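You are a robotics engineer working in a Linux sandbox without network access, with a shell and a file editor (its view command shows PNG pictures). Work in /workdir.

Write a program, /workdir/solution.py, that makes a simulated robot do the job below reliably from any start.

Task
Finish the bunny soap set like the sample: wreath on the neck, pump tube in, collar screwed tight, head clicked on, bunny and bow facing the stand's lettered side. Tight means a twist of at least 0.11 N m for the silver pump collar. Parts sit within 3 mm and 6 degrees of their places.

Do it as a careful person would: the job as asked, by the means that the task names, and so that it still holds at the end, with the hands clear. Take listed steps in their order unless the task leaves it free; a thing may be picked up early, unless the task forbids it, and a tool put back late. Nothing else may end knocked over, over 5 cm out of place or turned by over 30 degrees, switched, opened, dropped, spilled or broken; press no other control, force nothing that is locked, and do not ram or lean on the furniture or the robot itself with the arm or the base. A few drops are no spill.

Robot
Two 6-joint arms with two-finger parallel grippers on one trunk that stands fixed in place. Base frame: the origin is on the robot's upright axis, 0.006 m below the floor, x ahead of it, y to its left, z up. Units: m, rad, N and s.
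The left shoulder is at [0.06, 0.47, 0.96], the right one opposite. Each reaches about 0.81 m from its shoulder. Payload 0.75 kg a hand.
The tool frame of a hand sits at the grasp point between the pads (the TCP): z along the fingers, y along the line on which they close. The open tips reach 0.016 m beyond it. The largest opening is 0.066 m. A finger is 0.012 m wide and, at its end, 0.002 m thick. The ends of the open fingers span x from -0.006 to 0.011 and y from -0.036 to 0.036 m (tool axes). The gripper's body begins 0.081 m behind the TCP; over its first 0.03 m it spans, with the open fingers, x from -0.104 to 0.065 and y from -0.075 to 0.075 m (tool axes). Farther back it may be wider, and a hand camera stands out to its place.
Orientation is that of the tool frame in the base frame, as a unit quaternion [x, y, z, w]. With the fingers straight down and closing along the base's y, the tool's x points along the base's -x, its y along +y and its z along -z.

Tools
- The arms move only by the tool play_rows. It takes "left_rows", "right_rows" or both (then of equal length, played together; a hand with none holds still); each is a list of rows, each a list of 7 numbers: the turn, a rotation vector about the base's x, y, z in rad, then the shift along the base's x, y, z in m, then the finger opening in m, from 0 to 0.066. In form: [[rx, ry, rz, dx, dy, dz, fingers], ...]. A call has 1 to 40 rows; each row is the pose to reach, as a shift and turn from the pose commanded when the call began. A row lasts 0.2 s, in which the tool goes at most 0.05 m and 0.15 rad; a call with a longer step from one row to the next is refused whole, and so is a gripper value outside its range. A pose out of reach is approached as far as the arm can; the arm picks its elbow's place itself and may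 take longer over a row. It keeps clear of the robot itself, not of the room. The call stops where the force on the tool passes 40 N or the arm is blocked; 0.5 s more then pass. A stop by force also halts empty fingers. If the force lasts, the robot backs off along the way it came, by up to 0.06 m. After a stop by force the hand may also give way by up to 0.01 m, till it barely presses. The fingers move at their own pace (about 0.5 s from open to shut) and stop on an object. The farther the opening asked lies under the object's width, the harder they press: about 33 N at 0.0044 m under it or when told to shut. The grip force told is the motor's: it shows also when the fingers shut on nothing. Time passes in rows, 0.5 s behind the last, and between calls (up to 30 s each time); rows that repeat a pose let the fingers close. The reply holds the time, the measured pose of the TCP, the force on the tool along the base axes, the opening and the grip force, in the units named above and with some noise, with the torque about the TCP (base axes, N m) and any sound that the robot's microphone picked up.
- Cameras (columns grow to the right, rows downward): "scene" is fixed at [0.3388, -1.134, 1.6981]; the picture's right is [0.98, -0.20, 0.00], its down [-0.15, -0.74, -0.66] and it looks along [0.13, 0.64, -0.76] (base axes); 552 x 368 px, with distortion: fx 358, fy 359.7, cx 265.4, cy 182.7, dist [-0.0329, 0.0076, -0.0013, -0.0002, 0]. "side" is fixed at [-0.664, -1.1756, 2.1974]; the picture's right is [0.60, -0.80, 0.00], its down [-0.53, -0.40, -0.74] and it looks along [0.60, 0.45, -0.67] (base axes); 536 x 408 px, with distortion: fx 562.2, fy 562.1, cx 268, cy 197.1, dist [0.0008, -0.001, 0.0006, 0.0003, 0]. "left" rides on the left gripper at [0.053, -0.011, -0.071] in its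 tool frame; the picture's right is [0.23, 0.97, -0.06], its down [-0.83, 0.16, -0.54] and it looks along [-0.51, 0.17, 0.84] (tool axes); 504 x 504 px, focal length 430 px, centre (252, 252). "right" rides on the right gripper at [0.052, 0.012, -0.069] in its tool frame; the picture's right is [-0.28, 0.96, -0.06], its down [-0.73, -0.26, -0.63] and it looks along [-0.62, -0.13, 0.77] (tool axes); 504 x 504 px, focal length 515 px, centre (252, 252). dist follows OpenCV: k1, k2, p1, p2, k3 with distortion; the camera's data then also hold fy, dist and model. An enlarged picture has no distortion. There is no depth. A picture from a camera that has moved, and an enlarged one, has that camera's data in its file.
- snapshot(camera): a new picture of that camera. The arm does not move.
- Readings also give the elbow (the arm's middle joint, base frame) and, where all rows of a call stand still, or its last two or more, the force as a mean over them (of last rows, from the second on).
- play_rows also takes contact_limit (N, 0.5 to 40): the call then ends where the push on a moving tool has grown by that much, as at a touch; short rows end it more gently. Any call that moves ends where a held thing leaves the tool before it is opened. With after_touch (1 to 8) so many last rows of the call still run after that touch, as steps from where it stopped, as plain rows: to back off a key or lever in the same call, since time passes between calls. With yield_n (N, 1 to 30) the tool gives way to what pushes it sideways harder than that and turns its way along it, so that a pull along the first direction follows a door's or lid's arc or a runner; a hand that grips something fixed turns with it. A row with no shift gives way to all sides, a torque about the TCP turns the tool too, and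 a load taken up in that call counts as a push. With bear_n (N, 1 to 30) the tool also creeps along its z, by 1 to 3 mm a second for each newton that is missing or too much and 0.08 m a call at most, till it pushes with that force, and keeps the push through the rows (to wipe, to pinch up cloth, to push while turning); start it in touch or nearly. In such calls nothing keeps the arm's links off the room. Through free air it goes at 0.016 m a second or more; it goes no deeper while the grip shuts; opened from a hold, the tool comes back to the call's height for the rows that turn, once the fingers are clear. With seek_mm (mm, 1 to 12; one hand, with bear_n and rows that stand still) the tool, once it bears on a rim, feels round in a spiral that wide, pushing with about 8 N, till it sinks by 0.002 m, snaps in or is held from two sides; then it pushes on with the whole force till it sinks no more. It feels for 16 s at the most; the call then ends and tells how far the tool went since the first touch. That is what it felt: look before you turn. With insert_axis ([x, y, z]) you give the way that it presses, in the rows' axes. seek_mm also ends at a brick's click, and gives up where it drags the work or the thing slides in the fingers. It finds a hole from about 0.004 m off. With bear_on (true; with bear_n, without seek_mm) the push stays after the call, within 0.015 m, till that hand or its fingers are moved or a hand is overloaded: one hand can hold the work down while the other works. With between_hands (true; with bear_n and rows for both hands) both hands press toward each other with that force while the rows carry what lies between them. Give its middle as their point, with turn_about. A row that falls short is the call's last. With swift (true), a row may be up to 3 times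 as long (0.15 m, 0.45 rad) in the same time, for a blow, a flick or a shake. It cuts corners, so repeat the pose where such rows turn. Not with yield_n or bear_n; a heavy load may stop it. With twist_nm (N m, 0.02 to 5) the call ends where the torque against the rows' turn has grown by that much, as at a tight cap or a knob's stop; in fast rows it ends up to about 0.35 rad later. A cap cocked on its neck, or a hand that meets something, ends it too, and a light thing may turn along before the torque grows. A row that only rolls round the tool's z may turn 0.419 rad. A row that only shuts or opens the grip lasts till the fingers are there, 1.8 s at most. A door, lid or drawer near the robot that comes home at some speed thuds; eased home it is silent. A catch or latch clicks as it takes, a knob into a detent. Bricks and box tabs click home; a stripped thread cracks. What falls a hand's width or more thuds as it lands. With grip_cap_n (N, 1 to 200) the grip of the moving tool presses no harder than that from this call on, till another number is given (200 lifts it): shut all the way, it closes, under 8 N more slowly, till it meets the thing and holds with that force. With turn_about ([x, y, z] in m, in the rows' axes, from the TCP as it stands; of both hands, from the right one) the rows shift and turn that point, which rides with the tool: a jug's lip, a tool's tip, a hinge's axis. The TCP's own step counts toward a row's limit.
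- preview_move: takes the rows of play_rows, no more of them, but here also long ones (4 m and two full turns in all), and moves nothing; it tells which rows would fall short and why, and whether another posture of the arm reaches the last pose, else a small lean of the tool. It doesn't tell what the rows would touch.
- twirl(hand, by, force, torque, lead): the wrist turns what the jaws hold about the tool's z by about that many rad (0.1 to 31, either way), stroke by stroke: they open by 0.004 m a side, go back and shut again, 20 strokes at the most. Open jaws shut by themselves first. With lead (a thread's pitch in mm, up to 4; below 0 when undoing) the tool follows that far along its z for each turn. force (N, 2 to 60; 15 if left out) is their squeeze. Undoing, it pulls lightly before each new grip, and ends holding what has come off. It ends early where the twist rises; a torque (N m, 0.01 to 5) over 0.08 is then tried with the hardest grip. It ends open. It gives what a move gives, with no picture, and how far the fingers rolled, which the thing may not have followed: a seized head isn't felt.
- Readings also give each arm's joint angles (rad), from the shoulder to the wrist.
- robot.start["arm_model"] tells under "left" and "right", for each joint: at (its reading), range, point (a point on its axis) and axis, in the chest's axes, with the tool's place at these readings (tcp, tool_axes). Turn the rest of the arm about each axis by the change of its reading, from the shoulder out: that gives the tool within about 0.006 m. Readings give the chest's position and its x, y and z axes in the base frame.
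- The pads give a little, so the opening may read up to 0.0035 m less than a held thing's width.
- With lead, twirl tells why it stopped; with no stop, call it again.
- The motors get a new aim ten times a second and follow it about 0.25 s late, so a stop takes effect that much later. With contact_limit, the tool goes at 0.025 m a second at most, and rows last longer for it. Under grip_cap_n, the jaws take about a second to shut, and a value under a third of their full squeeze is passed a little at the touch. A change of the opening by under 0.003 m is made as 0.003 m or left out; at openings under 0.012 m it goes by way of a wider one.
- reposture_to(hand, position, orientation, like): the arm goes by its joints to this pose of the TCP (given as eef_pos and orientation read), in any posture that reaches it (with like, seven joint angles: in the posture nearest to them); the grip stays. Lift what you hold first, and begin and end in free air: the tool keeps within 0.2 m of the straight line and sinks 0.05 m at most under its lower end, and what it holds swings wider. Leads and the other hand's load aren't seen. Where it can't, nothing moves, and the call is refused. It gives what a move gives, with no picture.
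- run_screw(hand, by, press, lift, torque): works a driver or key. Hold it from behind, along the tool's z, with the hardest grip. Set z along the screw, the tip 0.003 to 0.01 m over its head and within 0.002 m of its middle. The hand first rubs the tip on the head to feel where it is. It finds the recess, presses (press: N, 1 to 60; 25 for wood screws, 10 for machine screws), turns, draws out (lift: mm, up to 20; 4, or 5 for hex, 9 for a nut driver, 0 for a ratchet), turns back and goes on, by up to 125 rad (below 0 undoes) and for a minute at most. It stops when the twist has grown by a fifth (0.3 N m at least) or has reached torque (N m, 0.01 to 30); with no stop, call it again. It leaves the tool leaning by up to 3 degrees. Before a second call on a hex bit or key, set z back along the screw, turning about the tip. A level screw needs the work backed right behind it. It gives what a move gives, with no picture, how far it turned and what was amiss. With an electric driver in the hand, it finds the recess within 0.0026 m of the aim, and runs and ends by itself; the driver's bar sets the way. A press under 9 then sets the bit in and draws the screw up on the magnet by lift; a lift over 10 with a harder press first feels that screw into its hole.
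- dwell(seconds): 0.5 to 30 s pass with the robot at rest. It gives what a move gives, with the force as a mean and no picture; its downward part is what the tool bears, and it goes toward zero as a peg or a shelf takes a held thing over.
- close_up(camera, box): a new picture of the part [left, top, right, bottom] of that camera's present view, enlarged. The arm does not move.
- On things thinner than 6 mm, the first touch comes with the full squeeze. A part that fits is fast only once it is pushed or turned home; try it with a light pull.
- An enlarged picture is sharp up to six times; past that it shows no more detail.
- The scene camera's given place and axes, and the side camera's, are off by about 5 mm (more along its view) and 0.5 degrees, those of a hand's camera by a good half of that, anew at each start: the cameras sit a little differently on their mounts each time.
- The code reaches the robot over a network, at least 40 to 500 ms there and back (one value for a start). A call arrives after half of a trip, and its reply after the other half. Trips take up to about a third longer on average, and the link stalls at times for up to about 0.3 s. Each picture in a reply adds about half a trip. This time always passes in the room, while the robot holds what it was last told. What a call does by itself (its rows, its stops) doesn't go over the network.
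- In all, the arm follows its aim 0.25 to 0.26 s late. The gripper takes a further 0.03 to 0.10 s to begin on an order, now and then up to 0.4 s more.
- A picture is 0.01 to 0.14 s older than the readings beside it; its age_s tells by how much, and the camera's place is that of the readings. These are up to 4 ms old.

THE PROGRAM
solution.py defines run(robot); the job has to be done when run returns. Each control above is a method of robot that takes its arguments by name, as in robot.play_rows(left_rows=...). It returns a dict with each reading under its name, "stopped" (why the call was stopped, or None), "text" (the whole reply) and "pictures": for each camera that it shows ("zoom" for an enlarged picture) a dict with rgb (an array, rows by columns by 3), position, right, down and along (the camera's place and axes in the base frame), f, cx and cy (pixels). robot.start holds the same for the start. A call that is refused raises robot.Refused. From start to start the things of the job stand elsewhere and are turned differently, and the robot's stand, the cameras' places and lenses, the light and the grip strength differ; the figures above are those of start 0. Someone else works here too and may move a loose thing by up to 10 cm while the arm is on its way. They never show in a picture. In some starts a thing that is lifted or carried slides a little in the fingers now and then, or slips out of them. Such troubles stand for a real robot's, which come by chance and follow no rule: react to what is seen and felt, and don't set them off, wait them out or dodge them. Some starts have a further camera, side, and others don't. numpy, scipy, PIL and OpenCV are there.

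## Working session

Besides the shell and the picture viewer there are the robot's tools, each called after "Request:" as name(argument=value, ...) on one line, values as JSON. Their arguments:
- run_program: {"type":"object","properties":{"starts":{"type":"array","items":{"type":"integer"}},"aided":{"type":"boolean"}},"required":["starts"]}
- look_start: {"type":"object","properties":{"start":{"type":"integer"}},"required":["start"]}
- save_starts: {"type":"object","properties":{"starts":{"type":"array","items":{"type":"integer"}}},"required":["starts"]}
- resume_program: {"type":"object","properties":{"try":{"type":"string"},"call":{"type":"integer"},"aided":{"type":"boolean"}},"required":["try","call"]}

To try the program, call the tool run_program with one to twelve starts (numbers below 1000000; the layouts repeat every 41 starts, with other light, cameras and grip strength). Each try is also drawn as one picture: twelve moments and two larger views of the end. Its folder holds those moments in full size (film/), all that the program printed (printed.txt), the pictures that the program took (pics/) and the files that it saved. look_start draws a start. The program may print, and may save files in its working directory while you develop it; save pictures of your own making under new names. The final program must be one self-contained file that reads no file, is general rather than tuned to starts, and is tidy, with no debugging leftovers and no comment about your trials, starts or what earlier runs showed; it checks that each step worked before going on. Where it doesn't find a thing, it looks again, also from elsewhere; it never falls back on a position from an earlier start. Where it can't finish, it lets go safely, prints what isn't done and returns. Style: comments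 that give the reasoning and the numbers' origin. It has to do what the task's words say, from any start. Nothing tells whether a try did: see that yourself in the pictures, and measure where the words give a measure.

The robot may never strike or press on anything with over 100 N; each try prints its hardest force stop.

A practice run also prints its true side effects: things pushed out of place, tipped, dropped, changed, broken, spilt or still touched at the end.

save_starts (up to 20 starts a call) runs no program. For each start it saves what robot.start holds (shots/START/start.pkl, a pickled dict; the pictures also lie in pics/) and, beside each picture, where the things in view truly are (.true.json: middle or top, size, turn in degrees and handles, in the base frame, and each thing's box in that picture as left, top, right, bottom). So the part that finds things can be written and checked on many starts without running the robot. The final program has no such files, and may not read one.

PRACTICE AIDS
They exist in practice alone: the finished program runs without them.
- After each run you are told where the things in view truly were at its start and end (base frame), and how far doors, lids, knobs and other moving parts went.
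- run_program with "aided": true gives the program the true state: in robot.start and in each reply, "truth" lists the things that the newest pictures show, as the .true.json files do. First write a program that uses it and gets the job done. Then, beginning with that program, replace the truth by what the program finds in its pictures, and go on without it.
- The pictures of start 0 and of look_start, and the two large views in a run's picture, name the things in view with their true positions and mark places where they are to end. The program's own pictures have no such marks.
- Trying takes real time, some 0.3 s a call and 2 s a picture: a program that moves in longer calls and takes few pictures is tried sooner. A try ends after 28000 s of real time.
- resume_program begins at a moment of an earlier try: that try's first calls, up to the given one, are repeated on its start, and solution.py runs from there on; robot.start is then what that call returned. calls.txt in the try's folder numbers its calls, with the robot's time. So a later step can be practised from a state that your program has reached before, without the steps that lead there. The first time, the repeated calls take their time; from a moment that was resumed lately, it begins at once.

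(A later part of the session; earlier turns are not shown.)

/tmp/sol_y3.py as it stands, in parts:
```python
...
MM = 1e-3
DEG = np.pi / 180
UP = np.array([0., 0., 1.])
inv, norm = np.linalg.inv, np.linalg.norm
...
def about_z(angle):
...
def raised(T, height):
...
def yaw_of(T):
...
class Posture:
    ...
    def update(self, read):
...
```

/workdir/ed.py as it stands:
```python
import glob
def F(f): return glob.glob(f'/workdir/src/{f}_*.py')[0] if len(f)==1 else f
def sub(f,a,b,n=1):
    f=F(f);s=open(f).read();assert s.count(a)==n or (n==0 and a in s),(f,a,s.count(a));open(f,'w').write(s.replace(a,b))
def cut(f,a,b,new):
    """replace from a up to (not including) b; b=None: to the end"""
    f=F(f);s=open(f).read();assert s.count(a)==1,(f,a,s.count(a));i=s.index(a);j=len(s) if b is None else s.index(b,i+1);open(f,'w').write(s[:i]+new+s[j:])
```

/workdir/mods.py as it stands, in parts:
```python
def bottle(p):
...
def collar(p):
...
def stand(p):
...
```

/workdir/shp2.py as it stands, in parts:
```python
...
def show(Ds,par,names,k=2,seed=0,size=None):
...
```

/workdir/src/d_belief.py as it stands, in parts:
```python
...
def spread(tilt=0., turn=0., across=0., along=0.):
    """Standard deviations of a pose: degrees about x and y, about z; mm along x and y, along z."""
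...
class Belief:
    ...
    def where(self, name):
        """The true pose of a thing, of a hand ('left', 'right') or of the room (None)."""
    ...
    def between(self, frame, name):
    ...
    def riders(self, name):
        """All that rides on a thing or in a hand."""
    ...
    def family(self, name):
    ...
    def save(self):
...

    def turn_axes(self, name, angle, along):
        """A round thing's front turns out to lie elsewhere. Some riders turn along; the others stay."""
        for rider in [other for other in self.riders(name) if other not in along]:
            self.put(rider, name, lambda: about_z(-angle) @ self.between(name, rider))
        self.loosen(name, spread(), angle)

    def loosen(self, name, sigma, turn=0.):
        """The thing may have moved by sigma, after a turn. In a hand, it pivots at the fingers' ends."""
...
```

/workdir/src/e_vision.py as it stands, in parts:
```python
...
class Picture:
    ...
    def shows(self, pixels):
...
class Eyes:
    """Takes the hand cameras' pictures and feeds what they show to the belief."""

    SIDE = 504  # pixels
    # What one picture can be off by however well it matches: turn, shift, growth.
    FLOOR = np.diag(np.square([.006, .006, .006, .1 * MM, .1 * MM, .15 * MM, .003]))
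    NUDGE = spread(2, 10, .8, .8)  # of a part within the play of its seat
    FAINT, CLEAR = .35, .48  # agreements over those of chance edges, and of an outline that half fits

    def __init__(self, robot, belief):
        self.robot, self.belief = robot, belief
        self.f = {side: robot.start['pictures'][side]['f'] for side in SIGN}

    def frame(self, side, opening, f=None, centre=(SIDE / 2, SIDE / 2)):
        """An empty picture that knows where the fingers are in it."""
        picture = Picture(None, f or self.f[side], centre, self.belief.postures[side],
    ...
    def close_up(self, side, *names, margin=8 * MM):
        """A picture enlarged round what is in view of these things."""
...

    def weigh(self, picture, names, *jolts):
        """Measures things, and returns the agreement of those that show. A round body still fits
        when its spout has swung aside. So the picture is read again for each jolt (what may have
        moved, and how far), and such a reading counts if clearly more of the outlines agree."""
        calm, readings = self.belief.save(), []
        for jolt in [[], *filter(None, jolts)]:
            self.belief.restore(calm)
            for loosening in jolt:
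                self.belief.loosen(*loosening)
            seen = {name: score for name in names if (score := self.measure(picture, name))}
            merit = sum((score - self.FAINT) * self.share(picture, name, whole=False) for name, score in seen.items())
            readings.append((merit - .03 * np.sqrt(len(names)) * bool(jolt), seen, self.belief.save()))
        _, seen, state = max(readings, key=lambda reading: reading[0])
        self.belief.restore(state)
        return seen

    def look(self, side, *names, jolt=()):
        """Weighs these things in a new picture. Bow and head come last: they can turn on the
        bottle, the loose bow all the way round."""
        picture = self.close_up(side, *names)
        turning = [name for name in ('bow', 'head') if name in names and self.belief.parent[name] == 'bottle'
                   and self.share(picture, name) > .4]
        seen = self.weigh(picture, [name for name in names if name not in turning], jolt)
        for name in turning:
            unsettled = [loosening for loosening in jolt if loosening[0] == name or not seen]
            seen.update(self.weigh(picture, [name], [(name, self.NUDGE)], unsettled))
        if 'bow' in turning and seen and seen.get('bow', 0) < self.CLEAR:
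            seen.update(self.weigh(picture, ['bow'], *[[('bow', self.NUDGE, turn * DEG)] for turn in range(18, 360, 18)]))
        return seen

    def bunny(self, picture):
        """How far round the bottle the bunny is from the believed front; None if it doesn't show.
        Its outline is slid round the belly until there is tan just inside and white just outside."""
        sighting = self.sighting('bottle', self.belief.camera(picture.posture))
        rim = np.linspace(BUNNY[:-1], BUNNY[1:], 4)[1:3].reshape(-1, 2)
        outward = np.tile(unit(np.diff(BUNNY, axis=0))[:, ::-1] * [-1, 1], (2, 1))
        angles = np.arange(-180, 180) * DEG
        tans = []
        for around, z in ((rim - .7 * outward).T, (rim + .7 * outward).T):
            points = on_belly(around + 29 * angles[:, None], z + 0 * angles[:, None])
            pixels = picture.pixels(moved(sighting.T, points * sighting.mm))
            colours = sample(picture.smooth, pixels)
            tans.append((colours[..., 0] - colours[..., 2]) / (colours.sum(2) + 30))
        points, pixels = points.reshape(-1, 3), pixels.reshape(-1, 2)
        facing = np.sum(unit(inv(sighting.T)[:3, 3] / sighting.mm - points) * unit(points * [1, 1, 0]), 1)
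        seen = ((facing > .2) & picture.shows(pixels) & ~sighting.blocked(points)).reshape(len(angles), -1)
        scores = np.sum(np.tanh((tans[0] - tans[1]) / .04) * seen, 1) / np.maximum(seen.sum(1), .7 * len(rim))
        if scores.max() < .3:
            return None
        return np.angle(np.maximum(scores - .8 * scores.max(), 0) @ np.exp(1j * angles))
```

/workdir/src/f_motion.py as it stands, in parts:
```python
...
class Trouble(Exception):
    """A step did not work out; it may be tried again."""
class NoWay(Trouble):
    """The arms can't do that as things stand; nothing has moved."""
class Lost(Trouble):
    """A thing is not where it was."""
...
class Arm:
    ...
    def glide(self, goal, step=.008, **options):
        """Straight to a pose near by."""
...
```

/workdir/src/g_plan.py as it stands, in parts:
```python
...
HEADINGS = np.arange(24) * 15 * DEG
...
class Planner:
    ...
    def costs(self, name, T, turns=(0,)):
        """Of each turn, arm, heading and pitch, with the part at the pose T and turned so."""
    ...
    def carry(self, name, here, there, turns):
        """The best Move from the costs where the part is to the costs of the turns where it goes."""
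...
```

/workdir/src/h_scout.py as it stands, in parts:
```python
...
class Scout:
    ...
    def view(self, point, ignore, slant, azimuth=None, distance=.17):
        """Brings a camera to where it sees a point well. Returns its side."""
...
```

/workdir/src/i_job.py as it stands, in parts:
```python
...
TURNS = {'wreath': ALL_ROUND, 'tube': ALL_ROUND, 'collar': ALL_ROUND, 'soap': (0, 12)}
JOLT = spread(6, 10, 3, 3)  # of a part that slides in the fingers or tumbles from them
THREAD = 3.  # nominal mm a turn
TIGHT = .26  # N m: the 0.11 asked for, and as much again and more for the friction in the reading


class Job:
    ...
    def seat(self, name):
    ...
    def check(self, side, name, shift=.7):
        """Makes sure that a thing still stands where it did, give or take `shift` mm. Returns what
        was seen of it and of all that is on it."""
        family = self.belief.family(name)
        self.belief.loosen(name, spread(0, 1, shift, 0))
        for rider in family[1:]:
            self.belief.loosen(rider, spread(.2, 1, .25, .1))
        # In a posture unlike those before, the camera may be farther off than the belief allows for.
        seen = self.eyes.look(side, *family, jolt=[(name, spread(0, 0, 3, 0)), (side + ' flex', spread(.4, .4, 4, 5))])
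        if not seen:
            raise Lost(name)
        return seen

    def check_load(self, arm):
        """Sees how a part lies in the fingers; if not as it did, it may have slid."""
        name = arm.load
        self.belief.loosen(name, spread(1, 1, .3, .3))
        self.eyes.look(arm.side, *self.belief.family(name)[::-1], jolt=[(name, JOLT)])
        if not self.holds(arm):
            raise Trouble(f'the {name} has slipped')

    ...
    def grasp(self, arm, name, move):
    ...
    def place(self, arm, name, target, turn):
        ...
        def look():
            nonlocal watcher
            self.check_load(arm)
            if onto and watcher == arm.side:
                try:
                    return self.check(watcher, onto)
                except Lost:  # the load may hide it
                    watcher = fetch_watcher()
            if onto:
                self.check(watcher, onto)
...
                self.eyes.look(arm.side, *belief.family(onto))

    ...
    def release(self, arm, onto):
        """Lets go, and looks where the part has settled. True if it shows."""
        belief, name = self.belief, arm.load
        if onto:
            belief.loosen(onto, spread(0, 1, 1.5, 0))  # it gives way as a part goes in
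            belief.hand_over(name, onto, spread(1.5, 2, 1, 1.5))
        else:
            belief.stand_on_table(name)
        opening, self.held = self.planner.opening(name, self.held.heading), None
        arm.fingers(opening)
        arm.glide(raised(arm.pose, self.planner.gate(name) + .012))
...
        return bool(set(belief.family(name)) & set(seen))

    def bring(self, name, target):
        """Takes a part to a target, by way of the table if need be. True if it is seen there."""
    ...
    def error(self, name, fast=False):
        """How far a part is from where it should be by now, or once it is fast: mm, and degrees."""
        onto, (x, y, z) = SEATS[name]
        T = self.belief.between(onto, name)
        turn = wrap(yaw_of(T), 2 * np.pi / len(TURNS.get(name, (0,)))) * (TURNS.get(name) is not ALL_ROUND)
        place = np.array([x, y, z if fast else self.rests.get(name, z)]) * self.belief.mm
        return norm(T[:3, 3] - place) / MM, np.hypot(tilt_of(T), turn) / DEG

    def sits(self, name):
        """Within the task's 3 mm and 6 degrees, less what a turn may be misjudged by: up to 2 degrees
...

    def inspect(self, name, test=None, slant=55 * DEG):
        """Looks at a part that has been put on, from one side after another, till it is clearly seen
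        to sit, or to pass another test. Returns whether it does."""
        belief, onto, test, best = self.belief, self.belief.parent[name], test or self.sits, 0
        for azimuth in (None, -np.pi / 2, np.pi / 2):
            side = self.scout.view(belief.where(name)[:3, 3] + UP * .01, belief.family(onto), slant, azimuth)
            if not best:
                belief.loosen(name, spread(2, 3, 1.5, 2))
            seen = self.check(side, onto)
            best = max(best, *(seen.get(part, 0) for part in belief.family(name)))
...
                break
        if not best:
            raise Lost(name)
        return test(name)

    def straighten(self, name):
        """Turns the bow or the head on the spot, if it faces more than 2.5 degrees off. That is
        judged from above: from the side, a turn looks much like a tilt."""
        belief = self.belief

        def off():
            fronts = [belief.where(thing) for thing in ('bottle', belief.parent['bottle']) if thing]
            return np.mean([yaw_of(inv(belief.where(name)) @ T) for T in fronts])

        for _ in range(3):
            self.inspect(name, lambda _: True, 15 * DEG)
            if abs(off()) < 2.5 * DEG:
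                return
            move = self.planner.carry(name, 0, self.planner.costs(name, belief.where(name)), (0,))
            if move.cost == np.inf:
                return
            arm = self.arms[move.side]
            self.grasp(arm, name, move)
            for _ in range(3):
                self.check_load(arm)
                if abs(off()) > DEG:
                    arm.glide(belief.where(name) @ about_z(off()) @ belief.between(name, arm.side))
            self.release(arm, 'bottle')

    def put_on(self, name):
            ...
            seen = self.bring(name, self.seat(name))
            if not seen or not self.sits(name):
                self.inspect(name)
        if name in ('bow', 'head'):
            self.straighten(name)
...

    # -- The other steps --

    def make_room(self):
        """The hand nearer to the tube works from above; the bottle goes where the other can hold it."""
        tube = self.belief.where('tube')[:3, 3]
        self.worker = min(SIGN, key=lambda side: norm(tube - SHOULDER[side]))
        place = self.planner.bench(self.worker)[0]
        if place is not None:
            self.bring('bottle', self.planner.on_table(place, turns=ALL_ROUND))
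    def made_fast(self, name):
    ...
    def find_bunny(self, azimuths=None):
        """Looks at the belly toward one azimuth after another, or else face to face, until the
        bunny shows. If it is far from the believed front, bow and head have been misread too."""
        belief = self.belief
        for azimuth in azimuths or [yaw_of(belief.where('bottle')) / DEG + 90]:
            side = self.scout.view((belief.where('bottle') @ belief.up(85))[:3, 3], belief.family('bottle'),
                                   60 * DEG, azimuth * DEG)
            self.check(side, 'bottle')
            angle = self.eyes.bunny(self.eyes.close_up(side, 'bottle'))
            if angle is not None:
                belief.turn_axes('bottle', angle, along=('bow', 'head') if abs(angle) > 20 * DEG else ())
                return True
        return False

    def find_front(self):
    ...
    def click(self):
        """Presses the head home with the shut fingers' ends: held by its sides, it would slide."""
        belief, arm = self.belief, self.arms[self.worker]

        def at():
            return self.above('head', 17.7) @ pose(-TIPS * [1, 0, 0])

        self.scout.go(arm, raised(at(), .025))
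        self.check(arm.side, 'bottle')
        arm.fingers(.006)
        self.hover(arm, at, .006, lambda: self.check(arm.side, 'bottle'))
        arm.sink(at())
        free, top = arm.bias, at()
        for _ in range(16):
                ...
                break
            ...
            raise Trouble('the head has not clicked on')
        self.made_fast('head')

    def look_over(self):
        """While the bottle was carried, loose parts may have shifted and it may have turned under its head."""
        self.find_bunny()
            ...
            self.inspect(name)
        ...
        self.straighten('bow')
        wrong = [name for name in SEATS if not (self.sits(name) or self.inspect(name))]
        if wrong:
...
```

```bash
cd /workdir && grep "> grasp\|> place\|release" runs/034_start100/dev.txt | tail -9 | cut -c1-70; python3 tr.py runs/034_start100 535 670 bottle | cut -c1-900;  python3 tr.py runs/034_start96 476 548 bottle head | cut -c1-900; grep "> grasp" runs/034_start96/dev.txt | tail -7 | cut -c1-70
```

```text
516 > place (right soap stand 0)
533 > release (right stand)
536 > grasp (left bottle left/h15/p-48/t0/c3.7)
553 > place (left bottle stand 0)
593 > release (left stand)
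621 > grasp (right bow right/h180/p-24/t0/c15.4)
640 > release (right bottle)
648 > grasp (right bow right/h180/p-12/t0/c13.7)
664 > release (right bottle)
552 bottle 484 148 791 93 0; 554 bottle 475 -72 813 56 4; 555 bottle 476 -54 795 59 1; 562 bottle 476 -52 783 65 2; 563 bottle 481 -57 786 66 2; 568 bottle 482 -57 778 76 4; 569 bottle 481 -57 773 80 6; 570 bottle 486 -56 771 82 6; 574 bottle 480 -55 771 84 5; 579 bottle 478 -54 778 83 6; 580 bottle 483 -54 778 84 6; 585 bottle 481 -56 780 90 3; 586 bottle 480 -57 778 92 3; 588 bottle 480 -59 778 93 3; 589 bottle 480 -56 775 94 1; 590 bottle 479 -58 774 94 1; 591 bottle 478 -57 771 94 1; 593 bottle 479 -57 769 94 0; 636 bottle 480 -55 768 94 1; 638 bottle 479 -53 768 88 3; 641 bottle 479 -55 768 88 2; 642 bottle 478 -56 769 88 0; 
497 head 350 215 924 -104 2; 525 head 351 215 961 -104 2; 527 head 351 213 964 -98 0; 528 head 351 215 960 -98 0; 531 head 353 216 940 -97 0; 532 head 353 214 934 -97 0; 537 head 353 215 932 -98 0; 541 head 354 215 926 -99 2; 543 head 354 216 947 -99 2; 544 head 352 215 935 -98 2; 548 head 354 214 934 -98 1; 
510 > grasp (left head left/h165/p0/t0/c0.9)
580 > grasp (left head left/h15/p0/t0/c0.5)
629 > grasp (right soap right/h0/p12/t0/c4.0)
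668 > grasp (left bottle left/h195/p0/t210/c0.0)
698 > grasp (right bottle right/h0/p-12/t0/c0.3)
765 > grasp (right bottle right/h0/p-12/t0/c0.5)
817 > grasp (right bow right/h180/p12/t0/c12.3)
```

```bash
cd /workdir && python3 t19.py 034_start100 bottle_on 9 | cut -c1-700;  python3 fits.py runs/034_start100 "n in (552,559,561,564) and name in ('head','bow')" 6 220; awk '$1>=552 && $1<=567' runs/034_start100/dev.txt | awk '/fit/{if($1!=p)printf "\n%s",$1;p=$1;printf " %s %s/%s",substr($3,1,3),$4,$7}'
```

```text
543 l bot +7.6 bow -0.1 hea +0.1 | 546 l bot +7.6 bow -0.1 hea +0.0 | 553 l bot +8.2 bow +0.3 hea +0.7 | 558 l bot +8.5 bow +0.6 hea +0.1 | 560 r bot +2.9 bow +1.3 hea -9.1 | 564 l bot -10.6 bow -10.2 hea -20.0 | 566 r bot -16.1 bow -0.2 hea -24.2 | 581 l bot -29.9 bow -11.9 hea -38.6 | 583 r bot -26.6 bow -0.1 hea -37.3 | 596 l bot -25.8 bow -0.5 hea -37.7 | 601 r bot -25.0 bow +0.3 hea -36.6 | 605 r bot -25.5 bow -0.0 hea -37.0 | 611 l bot -25.2 bow +0.5 hea -36.6 | 614 l bot -27.2 bow -0.4 hea -38.6 | 617 l bot -26.9 bow +0.4 hea -38.0 | 621 l bot -26.1 bow +0.6 hea -35.9 | 643 r bot -18.7 bow +0.3 hea -28.2 | 648 r bot -17.7 bow +1.1 hea -26.2 | 667 r bot -17.5 bow +0.6 hea -4.2 | 672 r 
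692 r bot -17.4 bow +0.5 hea -0.5 | 696 r bot -18.1 bow -0.1 hea -1.1 | 701 l bot -18.3 bow -0.2 hea -1.2 | 704 l bot -17.9 bow +0.2 hea -0.1 | 709 r bot -18.0 bow -0.0 hea +0.8 | 714 l bot -18.3 bow +0.5 hea -0.4 | 719 r bot -18.1 bow +0.2 hea -0.5 | all parts in their places: out of place: head
726 r bot -18.0 bow +0.3 hea -0.8 | 730 r bot -18.5 bow -0.1 hea -1.2 | 735 l bot -18.5 bow +0.1 hea -1.1 | 738 l bot -19.1 bow -0.1 hea -1.5 | 741 l bot -18.6 bow +0.4 hea -0.0 | 746 r bot -18.2 bow +0.5 hea +0.6 | 750 l bot -18.4 bow +0.3 hea -0.5 | 755 r bot -18.9 bow +0.3 hea -0.4 | 759 r bot -18.8 bow +0.3 hea -0.0 | 764 l bot -19.0 bow +0.6 hea -0.5 | 769 r bot -18.9 bow +0.4 hea -0.5 | all parts in their places: out of place: head
776 r bot -18.6 bow +0.4 hea -0.6 | 780 r bot -18.1 bow +0.8 hea -0.2 | 785 l bot -18.1 bow +0.8 hea -0.3 | 788 l bot -18.4 bow +0.4 hea -0.7 | 793 r bot -18.5 bow +0.1 hea +1.5 | 797 l bot -18.4 bow +0.4 hea -0.3 | 802 r bot -18.6 bow +0.1 hea -0.7 | all parts in their places: out of place: head
809 r bot -18.5 bow +0.2 hea -0.8 | 813 r bot -19.2 bow -0.3 hea -1.4 | 818 l bot -18.1 bow +0.4 hea -0.5 | 821 l bot -17.9 bow +0.4 hea -0.4 | 824 l bot -17.7 bow +0.4 hea +0.1 | 829 r bot -17.8 bow +0.2 hea +2.0 | 834 l bot -18.2 bow +0.2 hea -0.0 | 839 r bot -18.2 bow +0.4 hea -0.2 | all parts in their places: out of place: head
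4

553 bow 0.56/0.9d col 0.47/0.3d wre 0.24/2.4d bow 0.68/9.1d col 0.20/2.3d wre 0.09/4.6d bot -0.03/4.8d hea 0.69/0.7d hea 0.69/0.9d
558 bow 0.49/0.5d col 0.59/0.2d wre 0.28/3.8d bow 0.51/2.3d col 0.26/8.2d wre 0.26/3.9d hea 0.73/0.4d hea 0.73/0.8d
559 sta 0.85/0.1d soa 0.69/0.3d sta 0.86/0.1d soa 0.71/0.4d
560 bot 0.56/0.1d wre 0.26/2.2d tub 0.57/0.2d col 0.45/0.3d bot 0.63/2.3d wre 0.41/7.6d tub 0.58/0.2d col 0.45/0.4d bow 0.48/4.7d bow 0.54/6.7d hea 0.47/3.2d hea 0.55/4.2d
561 sta 0.88/0.1d soa 0.77/0.8d
564 bow 0.45/1.0d col 0.43/0.4d wre 0.40/0.1d bow 0.55/11.2d col 0.54/12.2d wre 0.15/1.8d hea 0.08/2.7d hea 0.23/19.6d
565 sta 0.90/0.1d soa 0.78/0.5d sta 0.90/0.1d soa 0.79/0.4d
566 bot 0.19/2.5d wre 0.23/3.0d tub 0.09/5.5d col 0.34/4.7d bot 0.49/8.1d wre 0.30/8.5d tub 0.52/8.4d col 0.48/1.4d bow 0.35/0.6d bow 0.54/19.2d hea 0.57/1.6d hea 0.58/1.2d
567 sta 0.86/0.2d soa 0.87/0.8d
```

View /workdir/v/a.jpg

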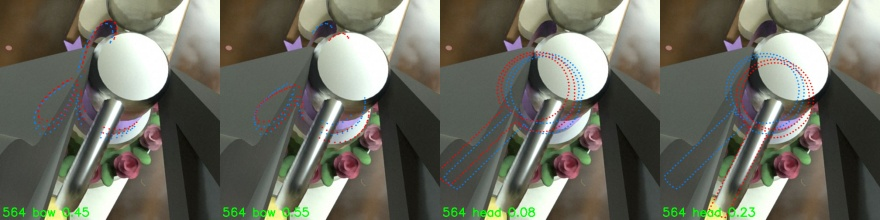

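```bash
cd /workdir && cat > /tmp/e.py <<'E'
import sys;sys.path.insert(0,'/workdir')
from ed import *
cut('e',"    def weigh(self","        for jolt in [[]",'''    def look(self, side, *names, jolts=()):
        """Measures things in a new picture, and returns the agreement of those that show. A round
        body still fits when its spout has swung aside. So the picture is read again for each jolt (a
        list of loosenings), and such a reading counts if clearly more of the outlines agree."""
        picture, calm, readings = self.close_up(side, *names), self.belief.save(), []
''')
sub('e',"[[], *filter(None, jolts)]","[[], *jolts]")
cut('e',"    def look(self, side, *names, jolt=()):","    def bunny","")
sub('e',"    NUDGE = spread(2, 10, .8, .8)  # of a part within the play of its seat\n","")
sub('d','''    def turn_axes(self, name, angle, along):
        """A round thing's front turns out to lie elsewhere. Some riders turn along; the others stay."""
        for rider in [other for other in self.riders(name) if other not in along]:''','''    def turn_axes(self, name, angle, staying):
        """A round thing's front turns out to lie elsewhere. Some riders stay as they were seen."""
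        for rider in staying:''')
sub('i',"JOLT = spread(6, 10, 3, 3)  # of a part that slides in the fingers or tumbles from them\n","""JOLT = spread(6, 10, 3, 3)  # of a part that slides in the fingers or tumbles from them
SWAY = spread(4, 0, 2, 2)  # of one whose turn is seen better in another picture
NUDGE = spread(2, 10, .8, .8)  # of one within the play of its seat
""")
sub('i',"jolt=[(name, spread(0, 0, 3, 0)), (side + ' flex', spread(.4, .4, 4, 5))])","jolts=[jolt])")
sub('i',"        seen = self.eyes.look(side, *family, jolts=[jolt])","        jolt = [(name, spread(0, 0, 3, 0)), (side + ' flex', spread(.4, .4, 4, 5))]\n        seen = self.eyes.look(side, *family, jolts=[jolt])")
sub('i',"[::-1], jolt=[(name, JOLT)])","[::-1], jolts=[[(name, JOLT)]])")
sub('i',"self.eyes.look(watcher, *belief.family(name), jolt=[(name, JOLT)])","self.eyes.look(watcher, name, jolts=[[(name, SWAY)]])")
sub('i',"""        seen = self.eyes.look(arm.side, *belief.family(onto or name), jolt=[(name, JOLT)])
        return bool(set(belief.family(name)) & set(seen))
""","""        jolt = [(name, SWAY if name == 'bottle' else JOLT)]
        seen = self.eyes.look(arm.side, *belief.family(onto or name), jolts=[jolt])
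        return any(part in seen for part in belief.family(name))
""")
sub('i',"""        place = np.array([x, y, z if fast else self.rests.get(name, z)]) * self.belief.mm
        return norm(T[:3, 3] - place) / MM,""","""        height = np.clip(T[2, 3] / self.belief.mm, z, z if fast else self.rests.get(name, z))
        return norm(T[:3, 3] - np.array([x, y, height]) * self.belief.mm) / MM,""")
cut('i',"    def inspect(self","    # -- The other steps",'''    def inspect(self, name, test=None, slant=55 * DEG):
        """Looks at a part that has been put on, from one side after another, till it is clearly seen
        to sit, or to pass another test. Returns whether it does."""
        belief, onto, test, best = self.belief, self.belief.parent[name], test or self.sits, 0
        for azimuth in (None, -np.pi / 2, np.pi / 2):
            side = self.scout.view(belief.where(name)[:3, 3] + UP * .01, belief.family(onto), slant, azimuth)
            if not best:
                belief.loosen(name, spread(2, 1 if name == 'bottle' else 3, 1.5, 2))
            seen = self.check(side, onto)
            if name in ('bow', 'head'):  # they can turn on the tube, the loose bow all the way round
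                swung = name == 'bow' and max(best, seen.get(name, 0)) < Eyes.CLEAR
                jolts = [[(name, NUDGE, turn)] for turn in (HEADINGS if swung else [0])]
                seen.update(self.eyes.look(side, name, jolts=jolts))
            best = max(best, *(seen.get(part, 0) for part in belief.family(name)))
            if best > Eyes.CLEAR and test(name):
                break
        if not best:
            raise Lost(name)
        return test(name)

    def askew(self, name):
        """The turn that the bow or the head lacks to the bottle and, once that is on it, the stand."""
        belief = self.belief
        turns = [yaw_of(belief.between(name, other)) for other in ('bottle', belief.parent['bottle']) if other]
        return np.mean(np.unwrap(turns))

    def faces_front(self, name, within):
        """Judged from above: from the side, a turn looks much like a tilt."""
        return self.inspect(name, lambda part: abs(self.askew(part)) < within * DEG, 15 * DEG)

    def put_on(self, name):
        """Bow and head get a second go if they end over half their tolerance askew. Turning them
        on the spot would drag the light bottle round; even putting them on may, a little."""
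        for again in (False, True):
            if again or not self.sits(name):
                if name not in TURNS and not self.held:
                    self.find_front()
                clearing = None if self.held else self.planner.clearing(name, self.seat(name))
                if clearing:
                    self.bring(*clearing)
                if not self.bring(name, self.seat(name)) or not self.sits(name):
                    self.inspect(name)
            if name not in ('bow', 'head'):
                break
            self.find_bunny()
            if self.faces_front(name, 3):
                break
        if not self.sits(name):
            raise Trouble('the {} sits {:.1f} mm and {:.0f} degrees off'.format(name, *self.error(name)))

''')
sub('i',"bunny shows. If it is far from the believed front, bow and head have been misread too.","bunny shows. Once the bow is on, it and all else turn with the bottle.")
sub('i',"belief.turn_axes('bottle', angle, along=('bow', 'head') if abs(angle) > 20 * DEG else ())","belief.turn_axes('bottle', angle, [] if belief.parent['bow'] == 'bottle' else belief.riders('bottle'))")
sub('i',"60 * DEG, azimuth * DEG)","70 * DEG, azimuth * DEG)")
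sub('i',"""        self.made_fast('head')
""","""        self.made_fast('head')
        self.find_bunny()  # the bottle will be steered by its head, so their angle has to be known
        self.faces_front('head', 6)
""")
cut('i',"    def look_over","        wrong = [",'''    def straighten_bow(self):
        """Under the head it can't be taken off any more; it is turned just clear of the collar."""
        belief = self.belief
        move = self.planner.carry('bow', 0, self.planner.costs('bow', belief.where('bow')), (0,))
        if move.cost == np.inf:
            raise NoWay('no way to get at the bow')
        arm = self.arms[move.side]
        self.grasp(arm, 'bow', move)
        arm.glide(raised(arm.pose, 2 * MM))
        for _ in range(2):
            self.check_load(arm)
            arm.glide(belief.where('bow') @ about_z(self.askew('bow')) @ belief.between('bow', arm.side))
        self.release(arm, 'bottle')

    def look_over(self):
        """While the bottle was carried, loose parts may have shifted and it may have turned."""
        for _ in range(3):
            self.find_bunny()
            for name in ('bottle', 'soap'):
                self.inspect(name)
                self.put_on(name)
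            if self.faces_front('bow', 4):
                break
            self.straighten_bow()
        self.faces_front('head', 5)
''')
E
python3 /tmp/e.py
```

```text
(no output)
```

```bash
cd /workdir && wc -l src/*.py && cat b.sh
```

```text
   221 src/a_geom.py
   119 src/b_parts.py
    69 src/c_kin.py
   161 src/d_belief.py
   346 src/e_vision.py
   346 src/f_motion.py
   264 src/g_plan.py
   203 src/h_scout.py
   497 src/i_job.py
  2226 total
#!/bin/bash
cat src/[a-z]_*.py dev.py ${1:-y1.py} > solution.py && python3 -m py_compile solution.py
```

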